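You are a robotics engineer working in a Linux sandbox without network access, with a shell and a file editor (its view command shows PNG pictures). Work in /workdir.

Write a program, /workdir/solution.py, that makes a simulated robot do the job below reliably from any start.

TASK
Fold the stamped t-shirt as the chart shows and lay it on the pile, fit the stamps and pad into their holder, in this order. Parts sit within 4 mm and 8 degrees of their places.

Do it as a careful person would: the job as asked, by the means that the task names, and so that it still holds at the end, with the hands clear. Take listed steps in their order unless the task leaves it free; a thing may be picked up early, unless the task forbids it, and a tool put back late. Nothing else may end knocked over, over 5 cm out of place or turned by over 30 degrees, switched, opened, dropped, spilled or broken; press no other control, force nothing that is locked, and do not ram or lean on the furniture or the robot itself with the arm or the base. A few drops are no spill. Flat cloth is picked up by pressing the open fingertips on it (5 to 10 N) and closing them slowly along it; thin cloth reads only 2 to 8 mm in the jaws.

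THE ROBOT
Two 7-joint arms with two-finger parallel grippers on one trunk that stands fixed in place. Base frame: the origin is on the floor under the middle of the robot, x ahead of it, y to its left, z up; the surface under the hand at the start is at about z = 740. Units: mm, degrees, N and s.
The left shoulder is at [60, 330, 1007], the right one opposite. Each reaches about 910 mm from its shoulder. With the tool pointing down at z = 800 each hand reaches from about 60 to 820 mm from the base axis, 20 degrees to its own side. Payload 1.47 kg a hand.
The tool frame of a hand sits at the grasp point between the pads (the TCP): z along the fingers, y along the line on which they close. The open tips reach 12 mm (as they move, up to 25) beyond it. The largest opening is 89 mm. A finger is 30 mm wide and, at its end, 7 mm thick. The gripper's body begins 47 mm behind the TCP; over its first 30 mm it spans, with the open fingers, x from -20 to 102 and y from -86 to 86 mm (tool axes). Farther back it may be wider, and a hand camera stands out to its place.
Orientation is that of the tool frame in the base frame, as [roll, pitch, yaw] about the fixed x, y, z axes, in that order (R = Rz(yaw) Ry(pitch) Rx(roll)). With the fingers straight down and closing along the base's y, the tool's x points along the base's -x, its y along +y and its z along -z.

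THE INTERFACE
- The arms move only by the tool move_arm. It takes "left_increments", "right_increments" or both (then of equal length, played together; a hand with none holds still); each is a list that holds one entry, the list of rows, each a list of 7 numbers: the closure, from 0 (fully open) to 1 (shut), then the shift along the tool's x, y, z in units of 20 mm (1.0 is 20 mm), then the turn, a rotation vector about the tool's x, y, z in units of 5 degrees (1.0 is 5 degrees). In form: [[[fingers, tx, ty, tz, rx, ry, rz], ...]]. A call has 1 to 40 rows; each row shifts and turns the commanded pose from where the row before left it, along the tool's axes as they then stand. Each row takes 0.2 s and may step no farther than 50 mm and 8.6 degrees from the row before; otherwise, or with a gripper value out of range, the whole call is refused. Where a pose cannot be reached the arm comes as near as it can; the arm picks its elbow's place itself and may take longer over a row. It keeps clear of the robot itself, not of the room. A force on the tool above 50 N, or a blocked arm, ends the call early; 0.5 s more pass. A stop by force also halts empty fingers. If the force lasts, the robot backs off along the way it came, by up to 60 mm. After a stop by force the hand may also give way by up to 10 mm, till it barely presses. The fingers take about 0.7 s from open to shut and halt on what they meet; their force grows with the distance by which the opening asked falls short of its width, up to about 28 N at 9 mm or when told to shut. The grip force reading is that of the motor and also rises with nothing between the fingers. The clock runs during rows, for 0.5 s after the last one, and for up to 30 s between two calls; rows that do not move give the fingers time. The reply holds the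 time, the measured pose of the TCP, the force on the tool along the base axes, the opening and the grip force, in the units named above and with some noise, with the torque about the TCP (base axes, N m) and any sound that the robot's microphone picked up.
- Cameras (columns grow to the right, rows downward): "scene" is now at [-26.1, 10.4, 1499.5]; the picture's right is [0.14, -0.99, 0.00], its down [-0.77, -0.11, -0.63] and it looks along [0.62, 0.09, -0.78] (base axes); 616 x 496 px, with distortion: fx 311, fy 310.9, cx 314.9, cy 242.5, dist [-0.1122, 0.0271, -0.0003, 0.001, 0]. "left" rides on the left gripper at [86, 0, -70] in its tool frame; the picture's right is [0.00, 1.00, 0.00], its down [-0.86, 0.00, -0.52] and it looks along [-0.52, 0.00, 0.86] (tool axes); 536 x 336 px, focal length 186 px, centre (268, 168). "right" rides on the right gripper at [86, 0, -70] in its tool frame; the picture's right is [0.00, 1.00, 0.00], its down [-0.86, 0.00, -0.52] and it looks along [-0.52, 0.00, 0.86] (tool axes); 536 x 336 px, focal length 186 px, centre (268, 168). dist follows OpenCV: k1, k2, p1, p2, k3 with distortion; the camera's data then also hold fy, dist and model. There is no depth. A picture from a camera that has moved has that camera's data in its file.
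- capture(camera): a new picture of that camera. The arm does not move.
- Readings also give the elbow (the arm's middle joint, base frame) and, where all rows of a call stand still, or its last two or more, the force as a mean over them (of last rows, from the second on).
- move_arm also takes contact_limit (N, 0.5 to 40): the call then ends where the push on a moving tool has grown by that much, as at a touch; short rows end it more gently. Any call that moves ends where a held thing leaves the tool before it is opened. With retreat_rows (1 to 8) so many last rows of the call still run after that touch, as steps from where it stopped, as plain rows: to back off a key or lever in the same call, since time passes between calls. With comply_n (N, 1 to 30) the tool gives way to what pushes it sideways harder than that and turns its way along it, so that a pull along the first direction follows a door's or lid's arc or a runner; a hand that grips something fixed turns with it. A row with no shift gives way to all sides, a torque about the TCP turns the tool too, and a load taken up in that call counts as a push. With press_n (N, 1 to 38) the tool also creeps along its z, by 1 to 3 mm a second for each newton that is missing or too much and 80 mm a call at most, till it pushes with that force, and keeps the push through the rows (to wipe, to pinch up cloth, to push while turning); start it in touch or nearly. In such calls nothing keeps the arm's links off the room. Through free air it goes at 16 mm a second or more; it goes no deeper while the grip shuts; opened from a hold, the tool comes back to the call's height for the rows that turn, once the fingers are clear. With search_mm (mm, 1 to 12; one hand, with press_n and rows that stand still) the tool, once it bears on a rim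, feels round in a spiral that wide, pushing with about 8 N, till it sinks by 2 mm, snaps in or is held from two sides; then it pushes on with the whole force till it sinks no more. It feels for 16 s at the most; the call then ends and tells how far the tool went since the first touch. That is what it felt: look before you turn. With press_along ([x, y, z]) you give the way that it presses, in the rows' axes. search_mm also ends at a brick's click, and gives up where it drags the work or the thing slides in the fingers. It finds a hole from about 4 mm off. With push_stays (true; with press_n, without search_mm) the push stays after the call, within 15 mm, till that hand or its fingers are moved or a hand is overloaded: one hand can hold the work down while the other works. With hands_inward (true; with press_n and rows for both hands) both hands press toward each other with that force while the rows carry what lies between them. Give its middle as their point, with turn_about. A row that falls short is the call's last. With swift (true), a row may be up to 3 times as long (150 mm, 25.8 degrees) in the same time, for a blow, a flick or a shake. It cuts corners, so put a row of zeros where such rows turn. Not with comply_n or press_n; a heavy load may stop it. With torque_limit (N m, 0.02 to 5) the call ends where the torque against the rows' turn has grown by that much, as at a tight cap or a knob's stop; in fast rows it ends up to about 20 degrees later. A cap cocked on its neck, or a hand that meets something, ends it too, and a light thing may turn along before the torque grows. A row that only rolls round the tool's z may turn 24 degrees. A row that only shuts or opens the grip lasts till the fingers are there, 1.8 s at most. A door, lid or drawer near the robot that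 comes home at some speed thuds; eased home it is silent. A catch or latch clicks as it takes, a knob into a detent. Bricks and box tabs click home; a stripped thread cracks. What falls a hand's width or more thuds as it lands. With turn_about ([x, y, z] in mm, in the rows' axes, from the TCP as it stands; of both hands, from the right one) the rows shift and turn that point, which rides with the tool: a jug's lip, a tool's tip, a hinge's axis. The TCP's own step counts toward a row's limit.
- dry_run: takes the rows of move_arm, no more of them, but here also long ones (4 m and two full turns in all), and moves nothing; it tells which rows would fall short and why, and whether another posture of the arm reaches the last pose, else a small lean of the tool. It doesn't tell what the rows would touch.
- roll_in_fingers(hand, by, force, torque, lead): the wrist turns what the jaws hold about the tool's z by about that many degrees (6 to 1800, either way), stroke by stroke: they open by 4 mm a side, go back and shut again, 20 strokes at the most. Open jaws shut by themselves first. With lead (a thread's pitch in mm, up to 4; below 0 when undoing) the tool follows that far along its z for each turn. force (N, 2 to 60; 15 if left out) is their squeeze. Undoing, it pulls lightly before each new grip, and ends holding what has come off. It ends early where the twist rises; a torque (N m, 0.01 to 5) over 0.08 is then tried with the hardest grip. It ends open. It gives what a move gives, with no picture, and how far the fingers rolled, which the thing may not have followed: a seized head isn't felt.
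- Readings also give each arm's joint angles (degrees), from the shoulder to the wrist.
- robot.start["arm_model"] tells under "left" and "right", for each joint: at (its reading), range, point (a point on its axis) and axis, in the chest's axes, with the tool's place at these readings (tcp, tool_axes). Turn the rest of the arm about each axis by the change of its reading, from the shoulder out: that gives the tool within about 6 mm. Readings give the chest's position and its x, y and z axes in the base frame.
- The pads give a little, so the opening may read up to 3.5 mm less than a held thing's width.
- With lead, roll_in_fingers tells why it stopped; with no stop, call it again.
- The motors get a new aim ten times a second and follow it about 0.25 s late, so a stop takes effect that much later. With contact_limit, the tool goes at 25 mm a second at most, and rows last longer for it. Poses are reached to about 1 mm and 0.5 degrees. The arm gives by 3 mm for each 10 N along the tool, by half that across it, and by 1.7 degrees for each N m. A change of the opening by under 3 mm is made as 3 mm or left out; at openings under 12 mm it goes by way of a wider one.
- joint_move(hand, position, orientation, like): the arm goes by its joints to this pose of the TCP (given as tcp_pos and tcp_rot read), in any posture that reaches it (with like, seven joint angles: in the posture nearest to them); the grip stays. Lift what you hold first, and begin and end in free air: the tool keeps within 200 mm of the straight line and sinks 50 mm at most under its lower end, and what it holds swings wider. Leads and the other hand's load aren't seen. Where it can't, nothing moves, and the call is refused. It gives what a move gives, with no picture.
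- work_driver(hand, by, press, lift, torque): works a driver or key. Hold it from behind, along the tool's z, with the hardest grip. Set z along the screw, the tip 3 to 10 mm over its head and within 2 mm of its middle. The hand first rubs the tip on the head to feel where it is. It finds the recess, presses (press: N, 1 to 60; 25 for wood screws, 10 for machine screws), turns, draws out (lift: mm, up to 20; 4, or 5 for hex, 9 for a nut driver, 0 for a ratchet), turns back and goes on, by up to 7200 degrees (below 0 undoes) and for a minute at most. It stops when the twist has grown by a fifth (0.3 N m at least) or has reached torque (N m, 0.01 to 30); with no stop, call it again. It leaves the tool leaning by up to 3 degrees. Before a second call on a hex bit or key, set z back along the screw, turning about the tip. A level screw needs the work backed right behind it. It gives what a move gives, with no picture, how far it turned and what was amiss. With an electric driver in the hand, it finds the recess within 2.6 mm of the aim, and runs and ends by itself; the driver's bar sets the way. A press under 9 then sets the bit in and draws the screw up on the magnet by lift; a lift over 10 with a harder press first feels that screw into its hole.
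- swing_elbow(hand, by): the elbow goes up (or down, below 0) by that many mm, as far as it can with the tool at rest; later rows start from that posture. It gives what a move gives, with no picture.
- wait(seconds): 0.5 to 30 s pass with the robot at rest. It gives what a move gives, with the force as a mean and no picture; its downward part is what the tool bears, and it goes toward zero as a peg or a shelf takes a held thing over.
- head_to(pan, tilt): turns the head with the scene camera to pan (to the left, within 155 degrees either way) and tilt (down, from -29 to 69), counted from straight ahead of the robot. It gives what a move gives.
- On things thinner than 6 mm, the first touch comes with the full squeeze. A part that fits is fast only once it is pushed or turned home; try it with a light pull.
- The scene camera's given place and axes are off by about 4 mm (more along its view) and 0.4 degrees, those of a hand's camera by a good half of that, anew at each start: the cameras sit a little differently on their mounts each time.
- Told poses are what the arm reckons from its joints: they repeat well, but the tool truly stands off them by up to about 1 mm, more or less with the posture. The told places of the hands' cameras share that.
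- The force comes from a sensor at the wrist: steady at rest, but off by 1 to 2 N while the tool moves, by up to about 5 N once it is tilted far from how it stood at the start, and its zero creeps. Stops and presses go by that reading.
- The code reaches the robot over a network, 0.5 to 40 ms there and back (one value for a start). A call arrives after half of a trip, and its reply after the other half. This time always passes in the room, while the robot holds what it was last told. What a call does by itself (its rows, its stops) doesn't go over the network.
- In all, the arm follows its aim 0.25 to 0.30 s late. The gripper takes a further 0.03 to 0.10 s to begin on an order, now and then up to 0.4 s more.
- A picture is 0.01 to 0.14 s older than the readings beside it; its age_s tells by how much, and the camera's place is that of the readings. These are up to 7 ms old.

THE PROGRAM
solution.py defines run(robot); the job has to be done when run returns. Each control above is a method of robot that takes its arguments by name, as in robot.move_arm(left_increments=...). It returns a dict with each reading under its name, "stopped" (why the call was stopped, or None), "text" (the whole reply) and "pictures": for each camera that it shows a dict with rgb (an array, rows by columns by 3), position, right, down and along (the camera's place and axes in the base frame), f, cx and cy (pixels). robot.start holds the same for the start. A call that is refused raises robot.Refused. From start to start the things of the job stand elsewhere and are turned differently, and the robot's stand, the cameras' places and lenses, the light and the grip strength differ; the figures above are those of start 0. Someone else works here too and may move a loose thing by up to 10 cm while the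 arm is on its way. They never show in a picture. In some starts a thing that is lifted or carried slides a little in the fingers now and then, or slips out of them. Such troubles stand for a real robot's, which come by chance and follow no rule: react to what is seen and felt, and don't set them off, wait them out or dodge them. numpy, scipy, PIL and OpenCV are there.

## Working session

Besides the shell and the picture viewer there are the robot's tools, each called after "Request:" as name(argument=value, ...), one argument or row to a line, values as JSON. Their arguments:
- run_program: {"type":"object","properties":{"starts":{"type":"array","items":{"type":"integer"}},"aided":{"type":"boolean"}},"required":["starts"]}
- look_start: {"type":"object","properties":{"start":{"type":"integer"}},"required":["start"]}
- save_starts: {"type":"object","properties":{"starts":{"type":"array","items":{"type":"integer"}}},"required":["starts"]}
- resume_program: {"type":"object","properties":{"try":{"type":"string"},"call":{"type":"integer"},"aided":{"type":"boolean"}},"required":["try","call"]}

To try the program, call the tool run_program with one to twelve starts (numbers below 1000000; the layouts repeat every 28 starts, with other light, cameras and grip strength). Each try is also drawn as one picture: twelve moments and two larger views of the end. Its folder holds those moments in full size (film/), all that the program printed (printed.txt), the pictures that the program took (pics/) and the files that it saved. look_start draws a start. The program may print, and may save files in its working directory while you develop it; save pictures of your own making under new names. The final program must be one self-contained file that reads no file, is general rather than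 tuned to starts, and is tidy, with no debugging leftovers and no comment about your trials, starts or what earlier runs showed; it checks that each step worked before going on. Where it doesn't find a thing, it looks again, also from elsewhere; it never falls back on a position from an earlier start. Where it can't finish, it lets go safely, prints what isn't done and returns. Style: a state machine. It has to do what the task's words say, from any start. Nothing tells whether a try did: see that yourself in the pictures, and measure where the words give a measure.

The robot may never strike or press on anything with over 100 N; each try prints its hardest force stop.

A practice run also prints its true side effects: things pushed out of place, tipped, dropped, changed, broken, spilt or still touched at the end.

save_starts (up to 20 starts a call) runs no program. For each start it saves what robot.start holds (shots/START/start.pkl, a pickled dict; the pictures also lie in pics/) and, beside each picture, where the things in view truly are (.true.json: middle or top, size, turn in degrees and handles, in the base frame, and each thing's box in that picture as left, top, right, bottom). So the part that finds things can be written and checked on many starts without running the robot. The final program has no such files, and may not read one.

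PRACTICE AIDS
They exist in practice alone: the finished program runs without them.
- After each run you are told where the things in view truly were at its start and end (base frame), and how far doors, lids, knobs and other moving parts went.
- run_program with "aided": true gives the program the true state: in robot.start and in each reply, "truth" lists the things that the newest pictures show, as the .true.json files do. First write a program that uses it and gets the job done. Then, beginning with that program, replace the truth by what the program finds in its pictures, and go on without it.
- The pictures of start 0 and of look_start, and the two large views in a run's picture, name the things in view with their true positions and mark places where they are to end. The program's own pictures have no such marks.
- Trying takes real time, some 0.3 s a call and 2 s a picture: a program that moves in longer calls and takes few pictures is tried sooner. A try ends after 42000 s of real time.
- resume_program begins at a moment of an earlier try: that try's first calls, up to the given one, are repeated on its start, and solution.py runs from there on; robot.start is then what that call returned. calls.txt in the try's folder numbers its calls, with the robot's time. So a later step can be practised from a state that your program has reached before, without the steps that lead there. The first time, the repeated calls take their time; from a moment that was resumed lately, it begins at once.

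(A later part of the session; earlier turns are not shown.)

Request:
run_program(
  starts=[600,601,602,603,604,605,606,607,608,609,610,611],
)

```text
start 600: the program ran to its end; ended at 610 s after 305 calls; force stops 0; side effects: none; picture: runs/042_start600/film.png
truly, at the start (base frame, mm): stamped t-shirt middle [551.0, -147.0, 766.0], its own corners (two of the hem, then the upper outer ends) [[570.0, -153.0, 741.0], [531.0, -98.0, 741.0], [507.0, -64.0, 745.0], [623.0, -215.0, 741.0]], the middle of its top edge [542.0, -33.0, 741.0], 24% lying open; stamp holder middle [623.0, 177.0, 748.0], turned -177.0 degrees; round fabric stamp middle [325.0, 65.0, 754.0], turned 159.0 degrees; square fabric stamp middle [528.0, 337.0, 754.0], turned -179.0 degrees; hexagon fabric stamp middle [442.0, 43.0, 754.0], turned -2.0 degrees; oblong fabric stamp middle [351.0, 296.0, 754.0], turned -89.0 degrees; fabric ink pad middle [415.0, 206.0, 751.0], turned 0.0 degrees; folding chart middle [760.0, -145.0, 873.0], turned -77.0 degrees
truly, at the end (base frame, mm): stamped t-shirt middle [432.0, -541.0, 796.0], its own corners (two of the hem, then the upper outer ends) [[510.0, -453.0, 790.0], [536.0, -568.0, 786.0], [489.0, -566.0, 795.0], [406.0, -511.0, 798.0]], the middle of its top edge [546.0, -515.0, 782.0], 28% lying open; stamp holder middle [624.0, 177.0, 748.0], turned -177.0 degrees; round fabric stamp middle [684.0, 149.0, 762.0], turned -128.0 degrees; square fabric stamp middle [626.0, 146.0, 762.0], turned -177.0 degrees; hexagon fabric stamp middle [682.0, 208.0, 762.0], turned 3.0 degrees; oblong fabric stamp middle [623.0, 204.0, 762.0], turned -177.0 degrees; fabric ink pad middle [568.0, 174.0, 759.0], turned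 3.0 degrees; folded t-shirt middle [436.0, -544.0, 771.0], turned -75.0 degrees; folded t-shirt middle [444.0, -535.0, 750.0], turned -78.0 degrees
Done.

start 601: the program ran to its end; ended at 769 s after 347 calls; force stops 0; side effects: none; picture: runs/042_start601/film.png
truly, at the start (base frame, mm): stamped t-shirt middle [648.0, -322.0, 766.0], its own corners (two of the hem, then the upper outer ends) [[666.0, -325.0, 741.0], [621.0, -276.0, 741.0], [592.0, -245.0, 745.0], [728.0, -380.0, 741.0]], the middle of its top edge [623.0, -210.0, 741.0], 24% lying open; stamp holder middle [567.0, -50.0, 748.0], turned 100.0 degrees; round fabric stamp middle [542.0, 275.0, 754.0], turned -84.0 degrees; square fabric stamp middle [483.0, 154.0, 754.0], turned -39.0 degrees; hexagon fabric stamp middle [430.0, -55.0, 754.0], turned -57.0 degrees; oblong fabric stamp middle [412.0, 99.0, 754.0], turned -63.0 degrees; fabric ink pad middle [683.0, 267.0, 751.0], turned -51.0 degrees
truly, at the end (base frame, mm): stamped t-shirt middle [600.0, -657.0, 795.0], its own corners (two of the hem, then the upper outer ends) [[678.0, -595.0, 788.0], [701.0, -670.0, 790.0], [646.0, -710.0, 801.0], [603.0, -649.0, 803.0]], the middle of its top edge [715.0, -623.0, 782.0], 29% lying open; stamp holder middle [568.0, -51.0, 748.0], turned 100.0 degrees; round fabric stamp middle [546.0, -114.0, 762.0], turned -134.0 degrees; square fabric stamp middle [537.0, -57.0, 762.0], turned -81.0 degrees; hexagon fabric stamp middle [606.0, -103.0, 762.0], turned -81.0 degrees; oblong fabric stamp middle [595.0, -46.0, 762.0], turned -81.0 degrees; fabric ink pad middle [559.0, 5.0, 759.0], turned -80.0 degrees
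Trying to clear the work zone: stopped in row 14 (left hand): the held thing left the tool; the commanded pose is now the measured one
Trying to fit the stamps and the pad: stopped in row 11 (left hand): the held thing left the tool; the commanded pose is now the measured one
Done.

start 602: the program ran to its end; ended at 821 s after 381 calls; force stops 0; side effects: none; picture: runs/042_start602/film.png
truly, at the start (base frame, mm): stamped t-shirt middle [572.0, -430.0, 766.0], its own corners (two of the hem, then the upper outer ends) [[591.0, -432.0, 741.0], [545.0, -384.0, 741.0], [515.0, -354.0, 745.0], [653.0, -486.0, 741.0]], the middle of its top edge [545.0, -318.0, 741.0], 24% lying open; stamp holder middle [695.0, 38.0, 748.0], turned 121.0 degrees; round fabric stamp middle [357.0, -45.0, 754.0], turned -166.0 degrees; square fabric stamp middle [508.0, 55.0, 754.0], turned 11.0 degrees; hexagon fabric stamp middle [408.0, -161.0, 754.0], turned 24.0 degrees; oblong fabric stamp middle [404.0, 149.0, 754.0], turned -119.0 degrees; fabric ink pad middle [492.0, 147.0, 751.0], turned -152.0 degrees; folded t-shirt middle [482.0, -619.0, 771.0], turned -82.0 degrees; folded t-shirt middle [494.0, -609.0, 750.0], turned -85.0 degrees
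truly, at the end (base frame, mm): stamped t-shirt middle [470.0, -622.0, 796.0], its own corners (two of the hem, then the upper outer ends) [[561.0, -559.0, 789.0], [556.0, -665.0, 790.0], [484.0, -669.0, 792.0], [496.0, -619.0, 800.0]], the middle of its top edge [586.0, -594.0, 783.0], 28% lying open; stamp holder middle [696.0, 39.0, 748.0], turned 121.0 degrees; round fabric stamp middle [700.0, -27.0, 762.0], turned -173.0 degrees; square fabric stamp middle [668.0, 22.0, 762.0], turned 31.0 degrees; hexagon fabric stamp middle [751.0, 5.0, 762.0], turned 121.0 degrees; oblong fabric stamp middle [720.0, 53.0, 762.0], turned -58.0 degrees; fabric ink pad middle [666.0, 87.0, 759.0], turned 121.0 degrees; folded t-shirt middle [483.0, -619.0, 771.0], turned -82.0 degrees; folded t-shirt middle [492.0, -612.0, 750.0], turned -85.0 degrees
Trying to clear the work zone: stopped in row 6 (left hand): the held thing left the tool; the commanded pose is now the measured one
Trying to open the shirt out: move_arm was refused: the controller broke the call off; the robot may have moved
Done.

start 603: the program ran to its end; ended at 651 s after 322 calls; force stops 0; side effects: none; picture: runs/042_start603/film.png
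truly, at the start (base frame, mm): stamped t-shirt middle [455.0, -224.0, 766.0], its own corners (two of the hem, then the upper outer ends) [[473.0, -232.0, 741.0], [442.0, -173.0, 741.0], [422.0, -136.0, 745.0], [518.0, -301.0, 741.0]], the middle of its top edge [461.0, -109.0, 741.0], 24% lying open; stamp holder middle [508.0, 53.0, 748.0], turned -16.0 degrees; round fabric stamp middle [310.0, 80.0, 754.0], turned 119.0 degrees; square fabric stamp middle [345.0, 240.0, 754.0], turned -44.0 degrees; hexagon fabric stamp middle [278.0, 359.0, 754.0], turned -166.0 degrees; oblong fabric stamp middle [323.0, 169.0, 754.0], turned 54.0 degrees; fabric ink pad middle [413.0, 335.0, 751.0], turned 18.0 degrees; folding chart middle [753.0, -125.0, 873.0], turned -92.0 degrees
truly, at the end (base frame, mm): stamped t-shirt middle [466.0, -547.0, 797.0], its own corners (two of the hem, then the upper outer ends) [[531.0, -472.0, 786.0], [542.0, -543.0, 795.0], [498.0, -573.0, 809.0], [453.0, -461.0, 792.0]], the middle of its top edge [575.0, -493.0, 783.0], 27% lying open; stamp holder middle [505.0, 46.0, 748.0], turned -15.0 degrees; round fabric stamp middle [457.0, 91.0, 762.0], turned 137.0 degrees; square fabric stamp middle [514.0, 77.0, 762.0], turned -105.0 degrees; hexagon fabric stamp middle [442.0, 33.0, 762.0], turned 164.0 degrees; oblong fabric stamp middle [497.0, 19.0, 762.0], turned 165.0 degrees; fabric ink pad middle [560.0, 32.0, 759.0], turned -15.0 degrees; folded t-shirt middle [479.0, -548.0, 771.0], turned -63.0 degrees; folded t-shirt middle [484.0, -546.0, 750.0], turned -67.0 degrees
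Trying to put the pile back: the right hand fell short
Trying to put the holder back: stopped in row 7 (left hand): the held thing left the tool; the commanded pose is now the measured one
Done.

start 604: the program ran to its end; ended at 644 s after 316 calls; force stops 0; side effects: none; picture: runs/042_start604/film.png
truly, at the start (base frame, mm): stamped t-shirt middle [474.0, -188.0, 766.0], its own corners (two of the hem, then the upper outer ends) [[490.0, -197.0, 741.0], [466.0, -135.0, 741.0], [450.0, -96.0, 745.0], [527.0, -271.0, 741.0]], the middle of its top edge [492.0, -75.0, 741.0], 24% lying open; stamp holder middle [651.0, 227.0, 748.0], turned -176.0 degrees; round fabric stamp middle [513.0, 3.0, 754.0], turned -88.0 degrees; square fabric stamp middle [424.0, 168.0, 754.0], turned 17.0 degrees; hexagon fabric stamp middle [496.0, 155.0, 754.0], turned -151.0 degrees; oblong fabric stamp middle [334.0, 258.0, 754.0], turned -126.0 degrees; fabric ink pad middle [354.0, 346.0, 751.0], turned 23.0 degrees
truly, at the end (base frame, mm): stamped t-shirt middle [496.0, -571.0, 797.0], its own corners (two of the hem, then the upper outer ends) [[581.0, -509.0, 792.0], [589.0, -586.0, 788.0], [538.0, -630.0, 802.0], [502.0, -558.0, 793.0]], the middle of its top edge [609.0, -539.0, 781.0], 28% lying open; stamp holder middle [648.0, 226.0, 748.0], turned -175.0 degrees; round fabric stamp middle [709.0, 200.0, 762.0], turned -119.0 degrees; square fabric stamp middle [652.0, 195.0, 762.0], turned 5.0 degrees; hexagon fabric stamp middle [703.0, 259.0, 762.0], turned -175.0 degrees; oblong fabric stamp middle [647.0, 253.0, 762.0], turned -175.0 degrees; fabric ink pad middle [593.0, 222.0, 759.0], turned 5.0 degrees; folded t-shirt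 middle [501.0, -574.0, 771.0], turned -78.0 degrees; folded t-shirt middle [509.0, -566.0, 750.0], turned -81.0 degrees
Done.

start 605: the program ran to its end; ended at 693 s after 324 calls; force stops 0; side effects: none; picture: runs/042_start605/film.png
truly, at the start (base frame, mm): stamped t-shirt middle [549.0, -266.0, 766.0], its own corners (two of the hem, then the upper outer ends) [[567.0, -273.0, 741.0], [533.0, -215.0, 741.0], [512.0, -179.0, 745.0], [615.0, -340.0, 741.0]], the middle of its top edge [550.0, -151.0, 741.0], 24% lying open; stamp holder middle [714.0, 112.0, 748.0], turned 96.0 degrees; round fabric stamp middle [484.0, 47.0, 754.0], turned -83.0 degrees; square fabric stamp middle [557.0, 299.0, 754.0], turned -14.0 degrees; hexagon fabric stamp middle [397.0, 142.0, 754.0], turned 128.0 degrees; oblong fabric stamp middle [517.0, 173.0, 754.0], turned 151.0 degrees; fabric ink pad middle [554.0, -39.0, 751.0], turned -94.0 degrees
truly, at the end (base frame, mm): stamped t-shirt middle [692.0, -682.0, 794.0], its own corners (two of the hem, then the upper outer ends) [[775.0, -631.0, 794.0], [792.0, -727.0, 787.0], [740.0, -674.0, 804.0], [716.0, -684.0, 792.0]], the middle of its top edge [804.0, -661.0, 783.0], 30% lying open; stamp holder middle [715.0, 112.0, 748.0], turned 97.0 degrees; round fabric stamp middle [692.0, 51.0, 762.0], turned -78.0 degrees; square fabric stamp middle [685.0, 108.0, 762.0], turned 7.0 degrees; hexagon fabric stamp middle [752.0, 58.0, 762.0], turned 157.0 degrees; oblong fabric stamp middle [743.0, 116.0, 762.0], turned 97.0 degrees; fabric ink pad middle [709.0, 168.0, 759.0], turned -83.0 degrees
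Done.

start 606: the program ran to its end; ended at 602 s after 300 calls; force stops 0; side effects: none; picture: runs/042_start606/film.png
truly, at the start (base frame, mm): stamped t-shirt middle [615.0, -123.0, 766.0], its own corners (two of the hem, then the upper outer ends) [[629.0, -135.0, 741.0], [616.0, -70.0, 741.0], [607.0, -29.0, 745.0], [653.0, -214.0, 741.0]], the middle of its top edge [652.0, -14.0, 741.0], 24% lying open; stamp holder middle [682.0, 264.0, 748.0], turned -105.0 degrees; round fabric stamp middle [364.0, 393.0, 754.0], turned -43.0 degrees; square fabric stamp middle [495.0, 125.0, 754.0], turned 86.0 degrees; hexagon fabric stamp middle [408.0, 104.0, 754.0], turned -127.0 degrees; oblong fabric stamp middle [434.0, 208.0, 754.0], turned 48.0 degrees; fabric ink pad middle [411.0, 295.0, 751.0], turned 36.0 degrees
truly, at the end (base frame, mm): stamped t-shirt middle [510.0, -567.0, 797.0], its own corners (two of the hem, then the upper outer ends) [[590.0, -513.0, 791.0], [604.0, -546.0, 794.0], [559.0, -565.0, 803.0], [495.0, -521.0, 800.0]], the middle of its top edge [615.0, -517.0, 784.0], 25% lying open; stamp holder middle [682.0, 263.0, 748.0], turned -105.0 degrees; round fabric stamp middle [726.0, 310.0, 762.0], turned -45.0 degrees; square fabric stamp middle [712.0, 254.0, 762.0], turned 74.0 degrees; hexagon fabric stamp middle [669.0, 326.0, 762.0], turned -105.0 degrees; oblong fabric stamp middle [655.0, 269.0, 762.0], turned 75.0 degrees; fabric ink pad middle [666.0, 208.0, 759.0], turned 75.0 degrees; folded t-shirt middle [522.0, -566.0, 771.0], turned -63.0 degrees; folded t-shirt middle [526.0, -568.0, 750.0], turned -65.0 degrees
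Done.

start 607: the program ran to its end; ended at 708 s after 354 calls; force stops 0; side effects: none; picture: runs/042_start607/film.png
truly, at the start (base frame, mm): stamped t-shirt middle [535.0, -327.0, 766.0], its own corners (two of the hem, then the upper outer ends) [[551.0, -337.0, 741.0], [529.0, -274.0, 741.0], [514.0, -234.0, 745.0], [586.0, -412.0, 741.0]], the middle of its top edge [557.0, -214.0, 741.0], 24% lying open; stamp holder middle [628.0, 190.0, 748.0], turned 143.0 degrees; round fabric stamp middle [625.0, 19.0, 754.0], turned 114.0 degrees; square fabric stamp middle [478.0, 244.0, 754.0], turned 30.0 degrees; hexagon fabric stamp middle [460.0, -151.0, 754.0], turned 20.0 degrees; oblong fabric stamp middle [489.0, 17.0, 754.0], turned -102.0 degrees; fabric ink pad middle [574.0, -116.0, 751.0], turned 59.0 degrees; folding chart middle [837.0, -323.0, 873.0], turned -87.0 degrees
truly, at the end (base frame, mm): stamped t-shirt middle [477.0, -632.0, 797.0], its own corners (two of the hem, then the upper outer ends) [[571.0, -549.0, 785.0], [575.0, -655.0, 794.0], [512.0, -664.0, 802.0], [468.0, -624.0, 798.0]], the middle of its top edge [588.0, -636.0, 784.0], 26% lying open; stamp holder middle [633.0, 192.0, 748.0], turned 143.0 degrees; round fabric stamp middle [662.0, 133.0, 762.0], turned 111.0 degrees; square fabric stamp middle [615.0, 168.0, 762.0], turned 53.0 degrees; hexagon fabric stamp middle [698.0, 180.0, 762.0], turned 83.0 degrees; oblong fabric stamp middle [651.0, 214.0, 762.0], turned -37.0 degrees; fabric ink pad middle [589.0, 226.0, 759.0], turned -37.0 degrees; folded t-shirt middle [487.0, -635.0, 771.0], turned -89.0 degrees; folded t-shirt middle [493.0, -637.0, 750.0], turned -92.0 degrees
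Trying to clear the work zone: the square stamp is not squarely in the fingers
Done.

start 608: the program ran to its end; ended at 876 s after 542 calls; force stops 27, the hardest at 52 N; side effects: none; picture: runs/042_start608/film.png
truly, at the start (base frame, mm): stamped t-shirt middle [512.0, -183.0, 766.0], its own corners (two of the hem, then the upper outer ends) [[531.0, -187.0, 741.0], [489.0, -135.0, 741.0], [462.0, -103.0, 745.0], [588.0, -245.0, 741.0]], the middle of its top edge [495.0, -69.0, 741.0], 24% lying open; stamp holder middle [549.0, 150.0, 748.0], turned 174.0 degrees; round fabric stamp middle [354.0, 64.0, 754.0], turned 166.0 degrees; square fabric stamp middle [332.0, 286.0, 754.0], turned -122.0 degrees; hexagon fabric stamp middle [426.0, 35.0, 754.0], turned -4.0 degrees; oblong fabric stamp middle [402.0, 228.0, 754.0], turned 87.0 degrees; fabric ink pad middle [489.0, 338.0, 751.0], turned -164.0 degrees; folded t-shirt middle [380.0, -403.0, 771.0], turned -64.0 degrees
truly, at the end (base frame, mm): stamped t-shirt middle [375.0, -402.0, 798.0], its own corners (two of the hem, then the upper outer ends) [[439.0, -314.0, 790.0], [466.0, -380.0, 796.0], [415.0, -438.0, 803.0], [386.0, -389.0, 808.0]], the middle of its top edge [482.0, -354.0, 783.0], 27% lying open; stamp holder middle [808.0, 199.0, 748.0], turned -88.0 degrees; round fabric stamp middle [838.0, 259.0, 762.0], turned 47.0 degrees; square fabric stamp middle [840.0, 201.0, 762.0], turned 92.0 degrees; hexagon fabric stamp middle [778.0, 256.0, 762.0], turned -28.0 degrees; oblong fabric stamp middle [782.0, 198.0, 762.0], turned 92.0 degrees; fabric ink pad middle [810.0, 144.0, 759.0], turned 92.0 degrees; folded t-shirt middle [383.0, -401.0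, 771.0], turned -63.0 degrees; folded t-shirt middle [388.0, -402.0, 750.0], turned -66.0 degrees; bar tray middle [538.0, 900.0, 745.0], turned -90.0 degrees; side bar middle [573.0, 825.0, 752.0], turned 0.0 degrees
 from after the stop); the commanded pose is now the measured one
Trying to fit the stamps and the pad: stopped in row 4 (left hand): the force on the tool passed its limit at 50 N (the readings are from after the stop); the commanded pose is now the measured one
Trying to fit the stamps and the pad: stopped in row 4 (left hand): the force on the tool passed its limit at 50 N (the readings are from after the stop); the commanded pose is now the measured one
Trying to fit the stamps and the pad: stopped in row 4 (left hand): the force on the tool passed its limit at 52 N (the readings are from after the stop); the commanded pose is now the measured one
Trying to fit the stamps and the pad: stopped in row 4 (left hand): the force on the tool passed its limit at 50 N (the readings are from after the stop); the commanded pose is now the measured one
Trying to fit the stamps and the pad: stopped in row 4 (left hand): the force on the tool passed its limit at 50 N (the readings are from after the stop); the commanded pose is now the measured one
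Trying to fit the stamps and the pad: stopped in row 4 (left hand): the force on the tool passed its limit at 50 N (the readings are from after the stop); the commanded pose is now the measured one
Trying to fit the stamps and the pad: stopped in row 4 (left hand): the force on the tool passed its limit at 50 N (the readings are from after the stop); the commanded pose is now the measured one
Trying to fit the stamps and the pad: stopped in row 4 (left hand): the force on the tool passed its limit at 50 N (the readings are from after the stop); the commanded pose is now the measured one
Trying to fit the stamps and the pad: stopped in row 4 (left hand): the force on the tool passed its limit at 50 N (the readings are from after the stop); the commanded pose is now the measured one
Trying to fit the stamps and the pad: stopped in row 4 (left hand): the force on the tool passed its limit at 50 N (the readings are from after the stop); the commanded pose is now the measured one
Trying to fit the stamps and the pad: stopped in row 4 (left hand): the force on the tool passed its limit at 50 N (the readings are from after the stop); the commanded pose is now the measured one
Trying to fit the stamps and the pad: stopped in row 4 (left hand): the force on the tool passed its limit at 50 N (the readings are from after the stop); the commanded pose is now the measured one
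Not done: put the holder back, fit the stamps and the pad

start 609: the program ran to its end; ended at 610 s after 299 calls; force stops 0; side effects: none; picture: runs/042_start609/film.png
truly, at the start (base frame, mm): stamped t-shirt middle [479.0, -81.0, 766.0], its own corners (two of the hem, then the upper outer ends) [[494.0, -93.0, 741.0], [479.0, -28.0, 741.0], [468.0, 13.0, 745.0], [520.0, -171.0, 741.0]], the middle of its top edge [513.0, 28.0, 741.0], 24% lying open; stamp holder middle [540.0, 179.0, 748.0], turned 40.0 degrees; round fabric stamp middle [282.0, 410.0, 754.0], turned -51.0 degrees; square fabric stamp middle [350.0, 185.0, 754.0], turned 7.0 degrees; hexagon fabric stamp middle [391.0, 362.0, 754.0], turned 124.0 degrees; oblong fabric stamp middle [341.0, 56.0, 754.0], turned -23.0 degrees; fabric ink pad middle [517.0, 426.0, 751.0], turned 98.0 degrees
truly, at the end (base frame, mm): stamped t-shirt middle [410.0, -529.0, 797.0], its own corners (two of the hem, then the upper outer ends) [[500.0, -497.0, 789.0], [490.0, -572.0, 788.0], [420.0, -578.0, 813.0], [416.0, -518.0, 798.0]], the middle of its top edge [531.0, -548.0, 782.0], 28% lying open; stamp holder middle [540.0, 181.0, 748.0], turned 40.0 degrees; round fabric stamp middle [476.0, 169.0, 762.0], turned -66.0 degrees; square fabric stamp middle [519.0, 205.0, 762.0], turned 40.0 degrees; hexagon fabric stamp middle [515.0, 122.0, 762.0], turned 100.0 degrees; oblong fabric stamp middle [558.0, 160.0, 762.0], turned 40.0 degrees; fabric ink pad middle [584.0, 217.0, 759.0], turned 40.0 degrees; folded t-shirt middle [418.0, -531.0, 771.0], turned -99.0 degrees; folded t-shirt middle [424.0, -540.0, 750.0], turned -101.0 degrees; bar tray middle [538.0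, 900.0, 745.0], turned -90.0 degrees; side bar middle [573.0, 825.0, 752.0], turned 0.0 degrees
Done.

start 610: the program ran to its end; ended at 1465 s after 909 calls; force stops 0; side effects: none; picture: runs/042_start610/film.png
truly, at the start (base frame, mm): stamped t-shirt middle [561.0, -195.0, 766.0], its own corners (two of the hem, then the upper outer ends) [[578.0, -204.0, 741.0], [549.0, -143.0, 741.0], [531.0, -105.0, 745.0], [620.0, -275.0, 741.0]], the middle of its top edge [571.0, -81.0, 741.0], 24% lying open; stamp holder middle [717.0, 33.0, 748.0], turned 161.0 degrees; round fabric stamp middle [480.0, 302.0, 754.0], turned -178.0 degrees; square fabric stamp middle [342.0, 295.0, 754.0], turned -96.0 degrees; hexagon fabric stamp middle [398.0, -70.0, 754.0], turned 174.0 degrees; oblong fabric stamp middle [387.0, 169.0, 754.0], turned -22.0 degrees; fabric ink pad middle [552.0, 169.0, 751.0], turned 174.0 degrees
truly, at the end (base frame, mm): stamped t-shirt middle [496.0, -545.0, 796.0], its own corners (two of the hem, then the upper outer ends) [[584.0, -488.0, 794.0], [591.0, -566.0, 788.0], [507.0, -532.0, 811.0], [538.0, -538.0, 789.0]], the middle of its top edge [610.0, -516.0, 783.0], 28% lying open; stamp holder middle [719.0, 28.0, 748.0], turned 161.0 degrees; round fabric stamp middle [764.0, -20.0, 762.0], turned 142.0 degrees; square fabric stamp middle [710.0, -1.0, 762.0], turned -109.0 degrees; hexagon fabric stamp middle [784.0, 36.0, 762.0], turned 161.0 degrees; oblong fabric stamp middle [399.0, 338.0, 754.0], turned -38.0 degrees; fabric ink pad middle [666.0, 46.0, 759.0], turned 161.0 degrees; folded t-shirt middle [505.0, -545.0, 771.0], turned -80.0 degrees; folded t-shirt middle [515.0, -536.0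, 750.0], turned -83.0 degrees
Trying to clear the work zone: the ink pad is not where it was
Trying to clear the work zone: stopped in row 9 (left hand): the held thing left the tool; the commanded pose is now the measured one
Not done: check that stamps and pad sit in their wells

start 611: the program ran to its end; ended at 644 s after 303 calls; force stops 0; side effects: none; picture: runs/042_start611/film.png
truly, at the start (base frame, mm): stamped t-shirt middle [532.0, -148.0, 766.0], its own corners (two of the hem, then the upper outer ends) [[550.0, -153.0, 741.0], [513.0, -98.0, 741.0], [489.0, -63.0, 745.0], [602.0, -217.0, 741.0]], the middle of its top edge [525.0, -33.0, 741.0], 24% lying open; stamp holder middle [653.0, 149.0, 748.0], turned -84.0 degrees; round fabric stamp middle [352.0, 239.0, 754.0], turned -125.0 degrees; square fabric stamp middle [460.0, 49.0, 754.0], turned 136.0 degrees; hexagon fabric stamp middle [499.0, 460.0, 754.0], turned -24.0 degrees; oblong fabric stamp middle [428.0, 150.0, 754.0], turned -65.0 degrees; fabric ink pad middle [559.0, 333.0, 751.0], turned -170.0 degrees
truly, at the end (base frame, mm): stamped t-shirt middle [579.0, -533.0, 798.0], its own corners (two of the hem, then the upper outer ends) [[666.0, -445.0, 798.0], [673.0, -597.0, 787.0], [588.0, -582.0, 804.0], [566.0, -501.0, 787.0]], the middle of its top edge [693.0, -556.0, 783.0], 27% lying open; stamp holder middle [652.0, 146.0, 748.0], turned -85.0 degrees; round fabric stamp middle [678.0, 206.0, 762.0], turned -134.0 degrees; square fabric stamp middle [682.0, 148.0, 762.0], turned 95.0 degrees; hexagon fabric stamp middle [618.0, 201.0, 762.0], turned -25.0 degrees; oblong fabric stamp middle [626.0, 143.0, 762.0], turned -85.0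 degrees; fabric ink pad middle [657.0, 91.0, 759.0], turned 96.0 degrees
Done.
```

```bash
cd /workdir; for s in 608 610; do echo == $s; cut -c1-220 runs/042_start$s/printed.txt | uniq -c | head -20; ls runs/042_start$s; ls runs/042_start$s/pics | wc -l; head -5 runs/042_start$s/calls.txt | cut -c1-200; done
```

```text
== 608
      1 Trying to open the shirt out: move_arm was refused: the controller broke the call off; the robot may have moved
      1 Trying to put the holder back: the holder is not squarely in the fingers
      7 Trying to put the holder back: the holder cannot be taken to a free place
      1 Trying to fit the stamps and the pad: stopped in row 4 (left hand): the force on the tool changed by as much as was asked; the commanded pose now lies on the row's line, as far along as the tool got
     17 Trying to fit the stamps and the pad: stopped in row 4 (left hand): the force on the tool passed its limit at 50 N (the readings are from after the stop); the commanded pose is now the measured one
      1 Trying to fit the stamps and the pad: stopped in row 4 (left hand): the force on the tool passed its limit at 52 N (the readings are from after the stop); the commanded pose is now the measured one
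      9 Trying to fit the stamps and the pad: stopped in row 4 (left hand): the force on the tool passed its limit at 50 N (the readings are from after the stop); the commanded pose is now the measured one
      1 Not done: put the holder back, fit the stamps and the pad
calls.txt
film
film.png
pics
printed.txt
solution.py
216
1 3.0 s move_arm
2 4.9 s joint_move
3 6.7 s joint_move
4 7.8 s head_to
5 7.8 s capture
== 610
      1 Trying to clear the work zone: the ink pad is not where it was
      1 Trying to clear the work zone: stopped in row 9 (left hand): the held thing left the tool; the commanded pose is now the measured one
      1 Not done: check that stamps and pad sit in their wells
calls.txt
film
film.png
pics
printed.txt
solution.py
642
1 2.9 s move_arm
2 4.8 s joint_move
3 6.8 s joint_move
4 7.9 s head_to
5 8.0 s capture
```

View /workdir/runs/042_start608/film.png

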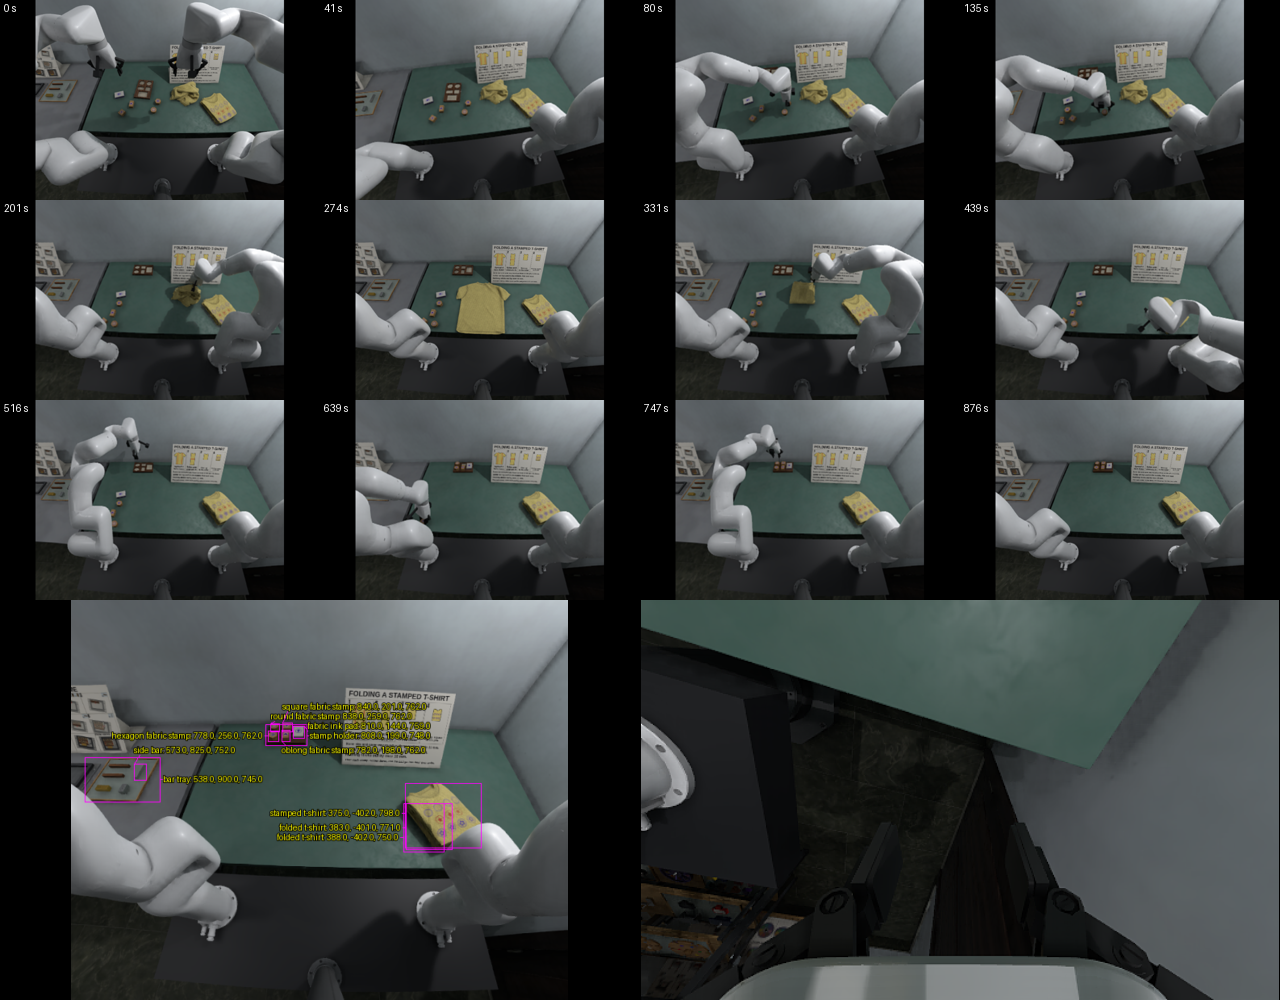

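View /workdir/runs/042_start610/film.png

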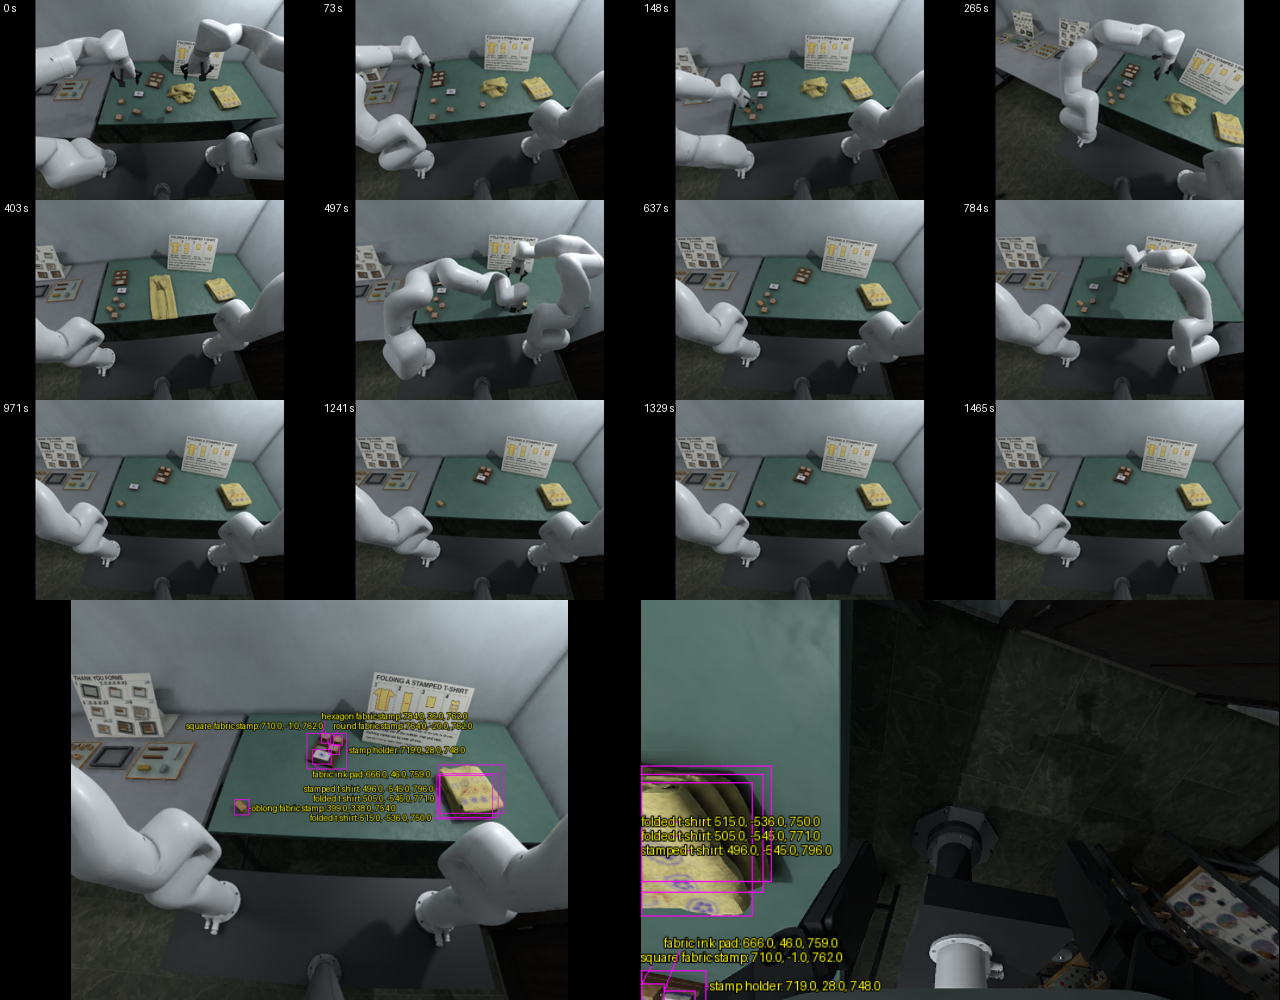

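```bash
cd /workdir && cat src/g_carry.py src/i_job.py
```

```text
# ---------------------------------------------------------------- carrying rigid things

GRIP_HEIGHT, RIM_HEIGHT = 11.0, 9.3
CARRY_HEIGHT = 9.0
LEANS, STEEP_LEANS = (0, -8, 8, -16, 16, -24), (-32, -40, -48)
SPIRAL = [raised(radius * heading(330 * radius), 0) for radius in 3 * np.sqrt(np.linspace(0.02, 1, 32))]
SHUT_TIPS = raised(rectangle(30, 14), 0)
FINGER_FOOT = np.array([(x, y) for x in (-15, 0, 15) for y in (0, 11)])


@dataclass(frozen=True)
class Hold:
    """How a hand holds a thing: the closing line in the thing's frame, and the lean about that line."""
    hand: str
    closing: float
    width: float
    middle: tuple
    lean: float

    def pose(self, item, opening=None):
        yaw = item.frame.angle + self.closing - 90
        height = item.foot + (RIM_HEIGHT if item.shape is HOLDER else GRIP_HEIGHT)
        tips = on_corner(Pose(raised(item.frame.at(self.middle), height), yaw, self.lean * heading(yaw), opening))
        return replace(tips, point=tips.at((0, 0, tips_short(self.width))))

    def fingers(self, item):
        frame = item.frame.shifted(self.middle, self.closing - 90)
        return frame.at(np.vstack([(FINGER_FOOT + [0, self.width / 2]) * [1, side] for side in (1, -1)]))


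class Carrier:
    """Picks up stamps, pad and holder and sets them down."""

    def __init__(self, arms, eyes, scene):
        self.arms, self.eyes, self.scene = arms, eyes, scene

    def finger_room(self, hold, item):
        return min((gap_to(outline, hold.fingers(item)) for outline in self.scene.obstacles(item)), default=20)

    def cost(self, hold, item):
        pose = hold.pose(item)
        gap = self.finger_room(hold, item) if self.scene.table.allows(hold.hand, pose) else 0
        if gap < 0.5:
            return math.inf
        gap = gap if self.scene.heap is None else min(gap, gap_to(self.scene.heap, hold.fingers(item)))
        return 2 * max(12 - gap, 0) + 0.4 * abs(hold.lean) + 0.1 * max(240 - span(hold.hand, pose.point), 0)

    def plan(self, item, goal, period, leans=LEANS):
        """The best hold for bringing a thing to a goal that may be turned by steps of a period, or None."""
        goals = [replace(goal, frame=goal.frame.shifted((0, 0), turn)) for turn in range(0, 360, period)]
        best = (math.inf, None)
        for lean, hand, (closing, width, middle), flip in itertools.product(leans, HANDS, item.shape.grips, (0, 180)):
            hold = Hold(hand, closing + flip, width, middle, lean)
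            cost = self.cost(hold, item) if 0.8 * abs(lean) < best[0] else math.inf
            for turned in goals if cost < best[0] else ():
                roll = abs(twist(hand, hold.pose(item)) - twist(hand, hold.pose(turned)))
                total = cost + self.cost(hold, turned) + 0.01 * roll
                if total < best[0]:
                    best = (total, (hold, turned))
        return best[1]

    def free_places(self, item, barred=np.False_):
        """Free places for a thing, on the green table before the one beside it, and the nearest first."""
        scene = self.scene
        green = ROOM.depth(ROOM.fill(scene.table.outline)) > 8
        free = (green & scene.table.bare(ROOM) | scene.table.spare) & ~barred
        taken = scene.obstacles(replace(item, foot=TABLE)) + [scene.pile.outline]
        taken += [] if scene.heap is None else [scene.heap]
        for outline in taken + ([] if item.shape is HOLDER else [scene.home(scene.holder).outline]):
            free &= ~ROOM.fill(outline, 28)
        depth, spots = ROOM.depth(free), ROOM.xy[::4, ::4].reshape(-1, 2)
        places = []
        for angle in (0, 90) if item.shape is HOLDER else (item.frame.angle,):
            rim = Frame(np.zeros(2), angle).at(np.vstack([edge_samples(item.shape.outline, 20)[0], item.shape.outline]))
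            places += [Item(item.shape, Frame(spot, angle))
                       for spot in spots[ROOM.read(depth, spots[:, None] + rim).min(axis=1) > 4]]
        return sorted(places, key=lambda place: length(place.top - item.top) + 400 * (place.top[1] > scene.table.left))

    def carry_to_any(self, item, places, leans=LEANS):
        """Carries a thing to the first of some places for which there is a hold. Tells whether there was one."""
        for place in places[::3][:30]:
            plan = self.plan(item, place, 180 if item.shape is HOLDER else 90, leans)
            if plan:
                self.carry(item, *plan)
                return True
        return False

    def set_aside(self, item, barred):
        """Carries a thing out of a barred area, if it can to a place from which one hand can bring it where it belongs."""
        home = self.scene.home(self.scene.holder).frame.shifted(item.shape.well or (0, 0))
        places = self.free_places(item, barred)
        for ends, reach in (((item.frame, home), 725), ((item.frame, home), 770), ((item.frame,), 770)):
            hands = [hand for hand in HANDS if all(span(hand, end.origin) < 770 for end in ends)]
            if self.carry_to_any(item, [place for place in places if any(span(hand, place.top) < reach for hand in hands)]):
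                return
        self.relay(item)

    def relay(self, item):
        """Carries a thing to a place where either hand can take it anew, leaning far out for a part if need be."""
        places = [place for place in self.free_places(item) if length(place.top - item.top) > 100
                  and all(span(hand, place.top) < 700 for hand in HANDS)]
        if not self.carry_to_any(item, places) and (item.shape is HOLDER or not self.carry_to_any(item, places, STEEP_LEANS)):
            self.scene.lose(item.shape, item.frame.origin)
            raise Trouble(f'the {item.shape.name} cannot be taken to a free place')

    def bring(self, item, goal):
        """Carries a thing to its goal, or else to a place from which it can be brought there."""
        plan = self.plan(item, goal, item.shape.period)
        if plan:
            self.carry(item, *plan)
        else:
            self.relay(item)

    def take_off(self, item):
        """Sets a part that lies askew on the holder flat on the table, where it can be gripped squarely."""
        hand = nearer_hand(item.top)
        if not self.carry_to_any(item, [place for place in self.free_places(item) if span(hand, place.top) < 600]):
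            self.bring(item, self.scene.well(item.shape))

    @staticmethod
    def hover(hold, item, opening=None):
        """The pose from which the hand's camera sees a thing or a well."""
        pose = hold.pose(item, opening)
        return replace(pose, point=pose.at((-45, 0, -150 if item.shape is HOLDER else -60)))

    def sight(self, hand, item):
        """Finds a thing in the hand's picture, about where it was."""
        view, scene = self.eyes.look(hand), self.scene
        if item.shape is HOLDER:
            seen, score = fit(view, item, 14, 5)
            if score > 0.3:
                return scene.update(seen)
        for label in labels_near(view, item.frame.origin, item.foot, 20)[:1] if item.shape is not HOLDER else ():
            seen, score = identify(view, label, [shape for shape in PARTS if shape not in scene.fitted], item.foot)[0]
            if is_part(seen, score + 0.1 * (seen.shape is item.shape)) and scene.update(seen).shape is item.shape:
                turn = wrap(seen.frame.angle - item.frame.angle, item.shape.period) * (item.shape is not ROUND)
                return scene.update(replace(seen, frame=Frame(seen.frame.origin, item.frame.angle + turn)))
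        scene.lose(item.shape, item.frame.origin)
        raise Trouble(f'the {item.shape.name} is not where it was')

    def approach(self, hold, item, opening):
        arms, hand = self.arms, hold.hand
        arms.rest(OTHER[hand])
        if not self.eyes.trued(hand) and item.foot == TABLE:
            with contextlib.suppress(Trouble):
                self.scene.true_camera(item, hand=hand)
        arms.travel({hand: self.hover(hold, item, opening)})
        seen = self.sight(hand, item)
        if not seen.frame.near(item.frame, 15, 15):
            raise Trouble(f'the {item.shape.name} has been moved')
        return seen

    def check_grip(self, hold, item):
        if not -4.5 < self.arms.opening(hold.hand) - hold.width < 2.5:
            raise Trouble(f'the {item.shape.name} is not squarely in the fingers')

    def carry(self, item, hold, goal):
        arms, scene, hand = self.arms, self.scene, hold.hand
        spare = np.clip(self.finger_room(hold, item), 3.5, 6.5 if item.shape is HOLDER else 9)
        opening = min(hold.width + 2 * spare, FULL_OPENING)
        item = self.approach(hold, item, opening)
        if item.shape is HOLDER:
            scene.homes.setdefault(HOLDER, item)
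        try:
            pose = hold.pose(item, opening)
            arms.move({hand: [pose.lifted(45), pose.lifted(22), pose.lifted(22)]})
            arms.move({hand: [pose]}, contact_limit=8)
            arms.grip(hand, 0)
            self.check_grip(hold, item)
            self.skim(hold, item, hold.pose(goal), 45 if goal.foot > TABLE else 0)
            down = self.insert(hold, goal) if goal.foot > TABLE else self.lower(hand, hold.pose(goal), CARRY_HEIGHT) < 2.5
            arms.grip(hand, min(hold.width + 8, FULL_OPENING))
            arms.lift_off(hand, 35)
        except Trouble:
            scene.lose(item.shape, arms.pose(hand).point[:2])
            raise
        if goal.foot > TABLE and down:
            scene.fitted.add(item.shape)
            scene.update(scene.well(item.shape))
        else:
            arms.move({hand: [self.hover(hold, goal, FULL_OPENING)]})
            self.sight(hand, goal if goal.foot == TABLE else replace(goal, foot=goal.foot + WELL_DEPTH / 2))

    def skim(self, hold, item, goal, short=0):
        """Carries a thing to above a goal, or so far short of it that the camera sees the goal.

        The thing stays just clear of the table and of what stands on it, so that it cannot fall far.
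        Over other things, and on the way down from them, the hand goes slowly and stops at a touch.
        """
        hand, relief, held = hold.hand, self.scene.relief(item), hold.pose(item)
        level = held.point[2] - item.foot + TABLE
        hull = cv2.convexHull(np.float32(np.vstack([item.outline, hold.fingers(item)])))[:, 0]
        hull = Frame(held.point[:2], held.yaw).local(hull)
        corners = self.arms.way_to(hand, goal.moved(raised(short * heading(goal.yaw), level - goal.point[2])), level)[:-1]
        poses = corners[:1]
        for last, following in zip(corners, corners[1:]):
            count = 1 + int(max(length(following.point - last.point) / 28, abs(following.yaw - last.yaw) / 7))
            poses += [Arms.between(hand, last, following, (k + 1) / count, True) for k in range(count)]
        heights = ndimage.maximum_filter1d([relief[ROOM.fill(Frame(pose.point[:2], pose.yaw).at(hull))].max()
                                            for pose in poses], 3)
        way = [Pose(raised(pose.point[:2], level + height + CARRY_HEIGHT), pose.yaw, hold.lean * heading(pose.yaw))
               for pose, height in zip(poses, heights)]
        for wary, leg in itertools.groupby(range(len(way)), key=lambda k: heights[max(k - 1, 0):k + 1].any()):
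            self.arms.move({hand: [way[k] for k in leg]}, step=36, **({'contact_limit': 6} if wary else {}))
        self.check_grip(hold, item)

    def lower(self, hand, pose, start):
        """Lowers the held thing from a height until it stands. Tells by how much the hand stayed above the pose."""
        if not self.arms.follow({hand: [pose.lifted(start)] * 2}, step=20, contact_limit=6):
            self.arms.follow({hand: [pose.lifted(-5)]}, step=4, contact_limit=3.5)
        if self.arms.opening(hand) < 15:
            raise Trouble('the held thing slipped out')
        return self.arms.pose(hand).point[2] - pose.point[2]

    def insert(self, hold, goal):
        """Lowers the held part into its well, feeling round for it if need be. Tells whether it surely went down."""
        arms, scene, hand = self.arms, self.scene, hold.hand
        view, turn = self.eyes.look(hand), goal.frame.angle - scene.holder.frame.angle
        for shift, swing in ((4, 2), (42, 8)):
            holder, score = fit(view, scene.holder, shift, swing, scene.fitted, 0.2)
            if score > 0.3:
                goal = replace(goal, frame=scene.update(holder).frame.shifted(goal.shape.well, turn))
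                break
        pose = hold.pose(goal)
        self.skim(hold, goal, pose)
        if self.lower(hand, pose, WELL_DEPTH + 12) > 2.5:
            on_rim = arms.pose(hand)
            arms.move({hand: [on_rim.moved(shift) for shift in SPIRAL] + [on_rim] * 7}, press_n=3)
        if arms.pose(hand).point[2] > pose.point[2] + WELL_DEPTH / 2:
            arms.follow({hand: [arms.pose(hand)] * 2}, press_n=8, search_mm=5)
        self.check_grip(hold, goal)
        return arms.pose(hand).point[2] < pose.point[2] + 2.5

    def feel_seat(self, item):
        """Touches a part that lies on the holder, to learn how high it stands. Tells whether it is in its well."""
        arms, well = self.arms, self.scene.well(item.shape)
        hand = nearer_hand(item.top)
        poses = [stretched(hand, Pose(item.top, azimuth(hand, item.top) + 180 + turn, opening=0))
                 for turn in sorted(range(-160, 161, 40), key=abs)]
        arms.rest(OTHER[hand])
        arms.travel({hand: max(poses, key=lambda pose: self.scene.table.allows(hand, pose.lifted(-14))).lifted(18)})
        touched = arms.touch_down(hand, 32, 3)
        foot = arms.pose(hand).at(SHUT_TIPS)[:, 2].min() - item.shape.height
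        arms.move({hand: [arms.pose(hand).lifted(30), arms.pose(hand).lifted(40, opening=FULL_OPENING)]}, step=15)
        if not touched:
            self.scene.lose(item.shape, item.frame.origin)
            return False
        self.scene.update(replace(item, foot=foot))
        return foot < well.foot + 2.5 and length(item.frame.origin - well.frame.origin) < 6


# ---------------------------------------------------------------- the job

class State(Enum):
    SURVEY = 'find the things of the job'
    CLEAR = 'clear the work zone'
    OPEN_OUT = 'open the shirt out'
    FLATTEN = 'spread the shirt face down'
    FOLD_SIDES = 'fold the sides and sleeves in'
    FOLD_HEM = 'fold the hem up to the collar'
    FETCH_PILE = 'draw the pile up'
    STACK = 'lay the shirt on the pile'
    INSPECT = 'check the shirt on the pile'
    RETURN_PILE = 'put the pile back'
    RETURN_HOLDER = 'put the holder back'
    FIT = 'fit the stamps and the pad'
    FEEL = 'check that stamps and pad sit in their wells'
    DONE = 'nothing'


# How often a state may be entered, and where to go on from it after that.
LIMITS = {
    State.SURVEY: (3, State.DONE),
    State.CLEAR: (18, State.RETURN_HOLDER),
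    State.OPEN_OUT: (4, State.RETURN_HOLDER),
    State.FLATTEN: (8, State.RETURN_HOLDER),
    State.FOLD_SIDES: (10, State.RETURN_HOLDER),
    State.FOLD_HEM: (4, State.RETURN_HOLDER),
    State.FETCH_PILE: (6, State.RETURN_PILE),
    State.STACK: (3, State.RETURN_PILE),
    State.INSPECT: (4, State.RETURN_PILE),
    State.RETURN_PILE: (14, State.RETURN_HOLDER),
    State.RETURN_HOLDER: (8, State.FIT),
    State.FIT: (32, State.DONE),
    State.FEEL: (4, State.DONE),
}


class Job:
    """The state machine. Each state looks first, does one step if one is needed and names the next state."""

    def __init__(self, robot):
        self.arms = Arms(robot)
        self.eyes = Eyes(self.arms)
        self.scene = Scene(self.arms, self.eyes)
        self.carrier = Carrier(self.arms, self.eyes, self.scene)
        self.slider = Slider(self.arms, self.scene)
        self.folder = Folder(self.arms, self.eyes, self.scene)
        self.visits = dict.fromkeys(State, 0)
        self.undone = []
        self.tries = dict.fromkeys((HOLDER, *PARTS), 0)

    def run(self, state=State.SURVEY):
        while state is not State.DONE:
            self.visits[state] += 1
            limit, following = LIMITS[state]
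            if self.visits[state] > limit:
                self.undone.append(state.value)
                state = following
                continue
            try:
                self.arms.rest(*(hand for hand in HANDS if self.arms.askew(hand) > 80))
                state = getattr(self, state.name.lower())()
            except Trouble as trouble:
                print(f'Trying to {state.value}: {trouble}')
                with contextlib.suppress(Trouble):
                    self.arms.let_go()
        with contextlib.suppress(Trouble):
            self.arms.rest(*HANDS)
        print('Not done: ' + ', '.join(self.undone) if self.undone else 'Done.')

    def survey(self):
        self.scene.survey()
        return State.CLEAR

    def next_of(self, things):
        """The thing that was tried least often, so that one that fails does not hold up the others."""
        item = min(things, key=lambda item: self.tries[item.shape])
        self.tries[item.shape] += 1
        return item

    def clear(self):
        scene = self.scene
        scene.find_lost()
        things = [item for item in (scene.holder, *scene.parts.values()) if scene.in_zone(item.outline).any()]
        if not things:
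            return State.OPEN_OUT
        self.carrier.set_aside(self.next_of(things), ROOM.grown(scene.in_zone(ROOM.xy), 8))
        return State.CLEAR

    def open_out(self):
        self.folder.hem = None
        self.folder.open_out()
        return State.FLATTEN

    def flatten(self):
        folder = self.folder
        cloth = folder.look()
        laid = folder.find_hem(cloth)
        if not folder.hem:
            return State.OPEN_OUT
        if laid and folder.lies_flat(cloth, slack=10 + 9 * self.visits[State.FLATTEN]):
            folder.hem = cloth.centred(folder.hem, np.linspace(folder.hidden + 40, 220, 8))
            return State.FOLD_SIDES
        folder.flatten(cloth)
        return State.FLATTEN

    def fold_sides(self):
        folder = self.folder
        cloth = folder.look()
        if folder.uncovered(cloth, 120) > 2500:
            return State.FLATTEN
        if any(step(cloth, hand) for step in (folder.fold_side, folder.tuck_in) for hand in HANDS):
            return State.FOLD_SIDES
        return State.FOLD_HEM

    def fold_hem(self):
        return State.FETCH_PILE if self.folder.fold_hem(self.folder.look()) else State.FOLD_HEM

    def fetch_pile(self):
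        scene = self.scene
        station = Frame(np.array([max(scene.table.front + 115, 440), self.folder.packet.origin[1] - 215]), 180)
        if scene.sight_pile().frame.near(station, 35, 12):
            return State.STACK
        self.slider.draw(station)
        return State.FETCH_PILE

    def stack(self):
        folder = self.folder
        folder.packet, size = folder.look_closely(folder.packet.origin, 20, 175).packet(folder.packet)
        if np.abs(size - [PILE_LENGTH, PILE_WIDTH]).max() > 55:
            raise Trouble('the folded shirt is not of the size of the pile')
        folder.stack(size[0])
        return State.INSPECT

    def inspect(self):
        if not self.scene.sight_stack():
            self.undone.append('lay the shirt square on the pile')
        return State.RETURN_PILE

    def return_pile(self):
        scene = self.scene
        if PILE not in scene.homes:
            return State.RETURN_HOLDER
        pile, home = scene.sight_pile().frame, scene.homes[PILE].frame
        if scene.cover and (stroke := self.slider.next_stroke(home)):
            self.slider.shove(*stroke)
        elif not scene.cover and not pile.near(home, 22, 14):
            self.slider.draw(home)
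        else:
            return State.RETURN_HOLDER
        return State.RETURN_PILE

    def return_holder(self):
        self.scene.find_lost()
        holder = self.scene.holder
        if holder.frame.near(self.scene.home(holder).frame, 15, 8):
            return State.FIT
        self.carrier.bring(holder, self.scene.home(holder))
        return State.RETURN_HOLDER

    def fit(self):
        scene = self.scene
        scene.find_lost()
        scene.check_wells()
        loose = [item for shape, item in scene.parts.items() if shape not in scene.fitted]
        if not loose:
            return State.FEEL
        item = self.next_of(loose)
        if item.foot == TABLE:
            self.carrier.bring(item, scene.well(item.shape))
        elif self.carrier.feel_seat(item):
            scene.fitted.add(item.shape)
        elif item.shape in scene.parts:
            self.carrier.take_off(scene.parts[item.shape])
        return State.FIT

    def feel(self):
        scene = self.scene
        scene.fitted = {shape for shape in PARTS if self.carrier.feel_seat(scene.well(shape))}
        return State.DONE if len(scene.fitted) == len(PARTS) else State.FIT


def run(robot):
    Job(robot).run()
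```

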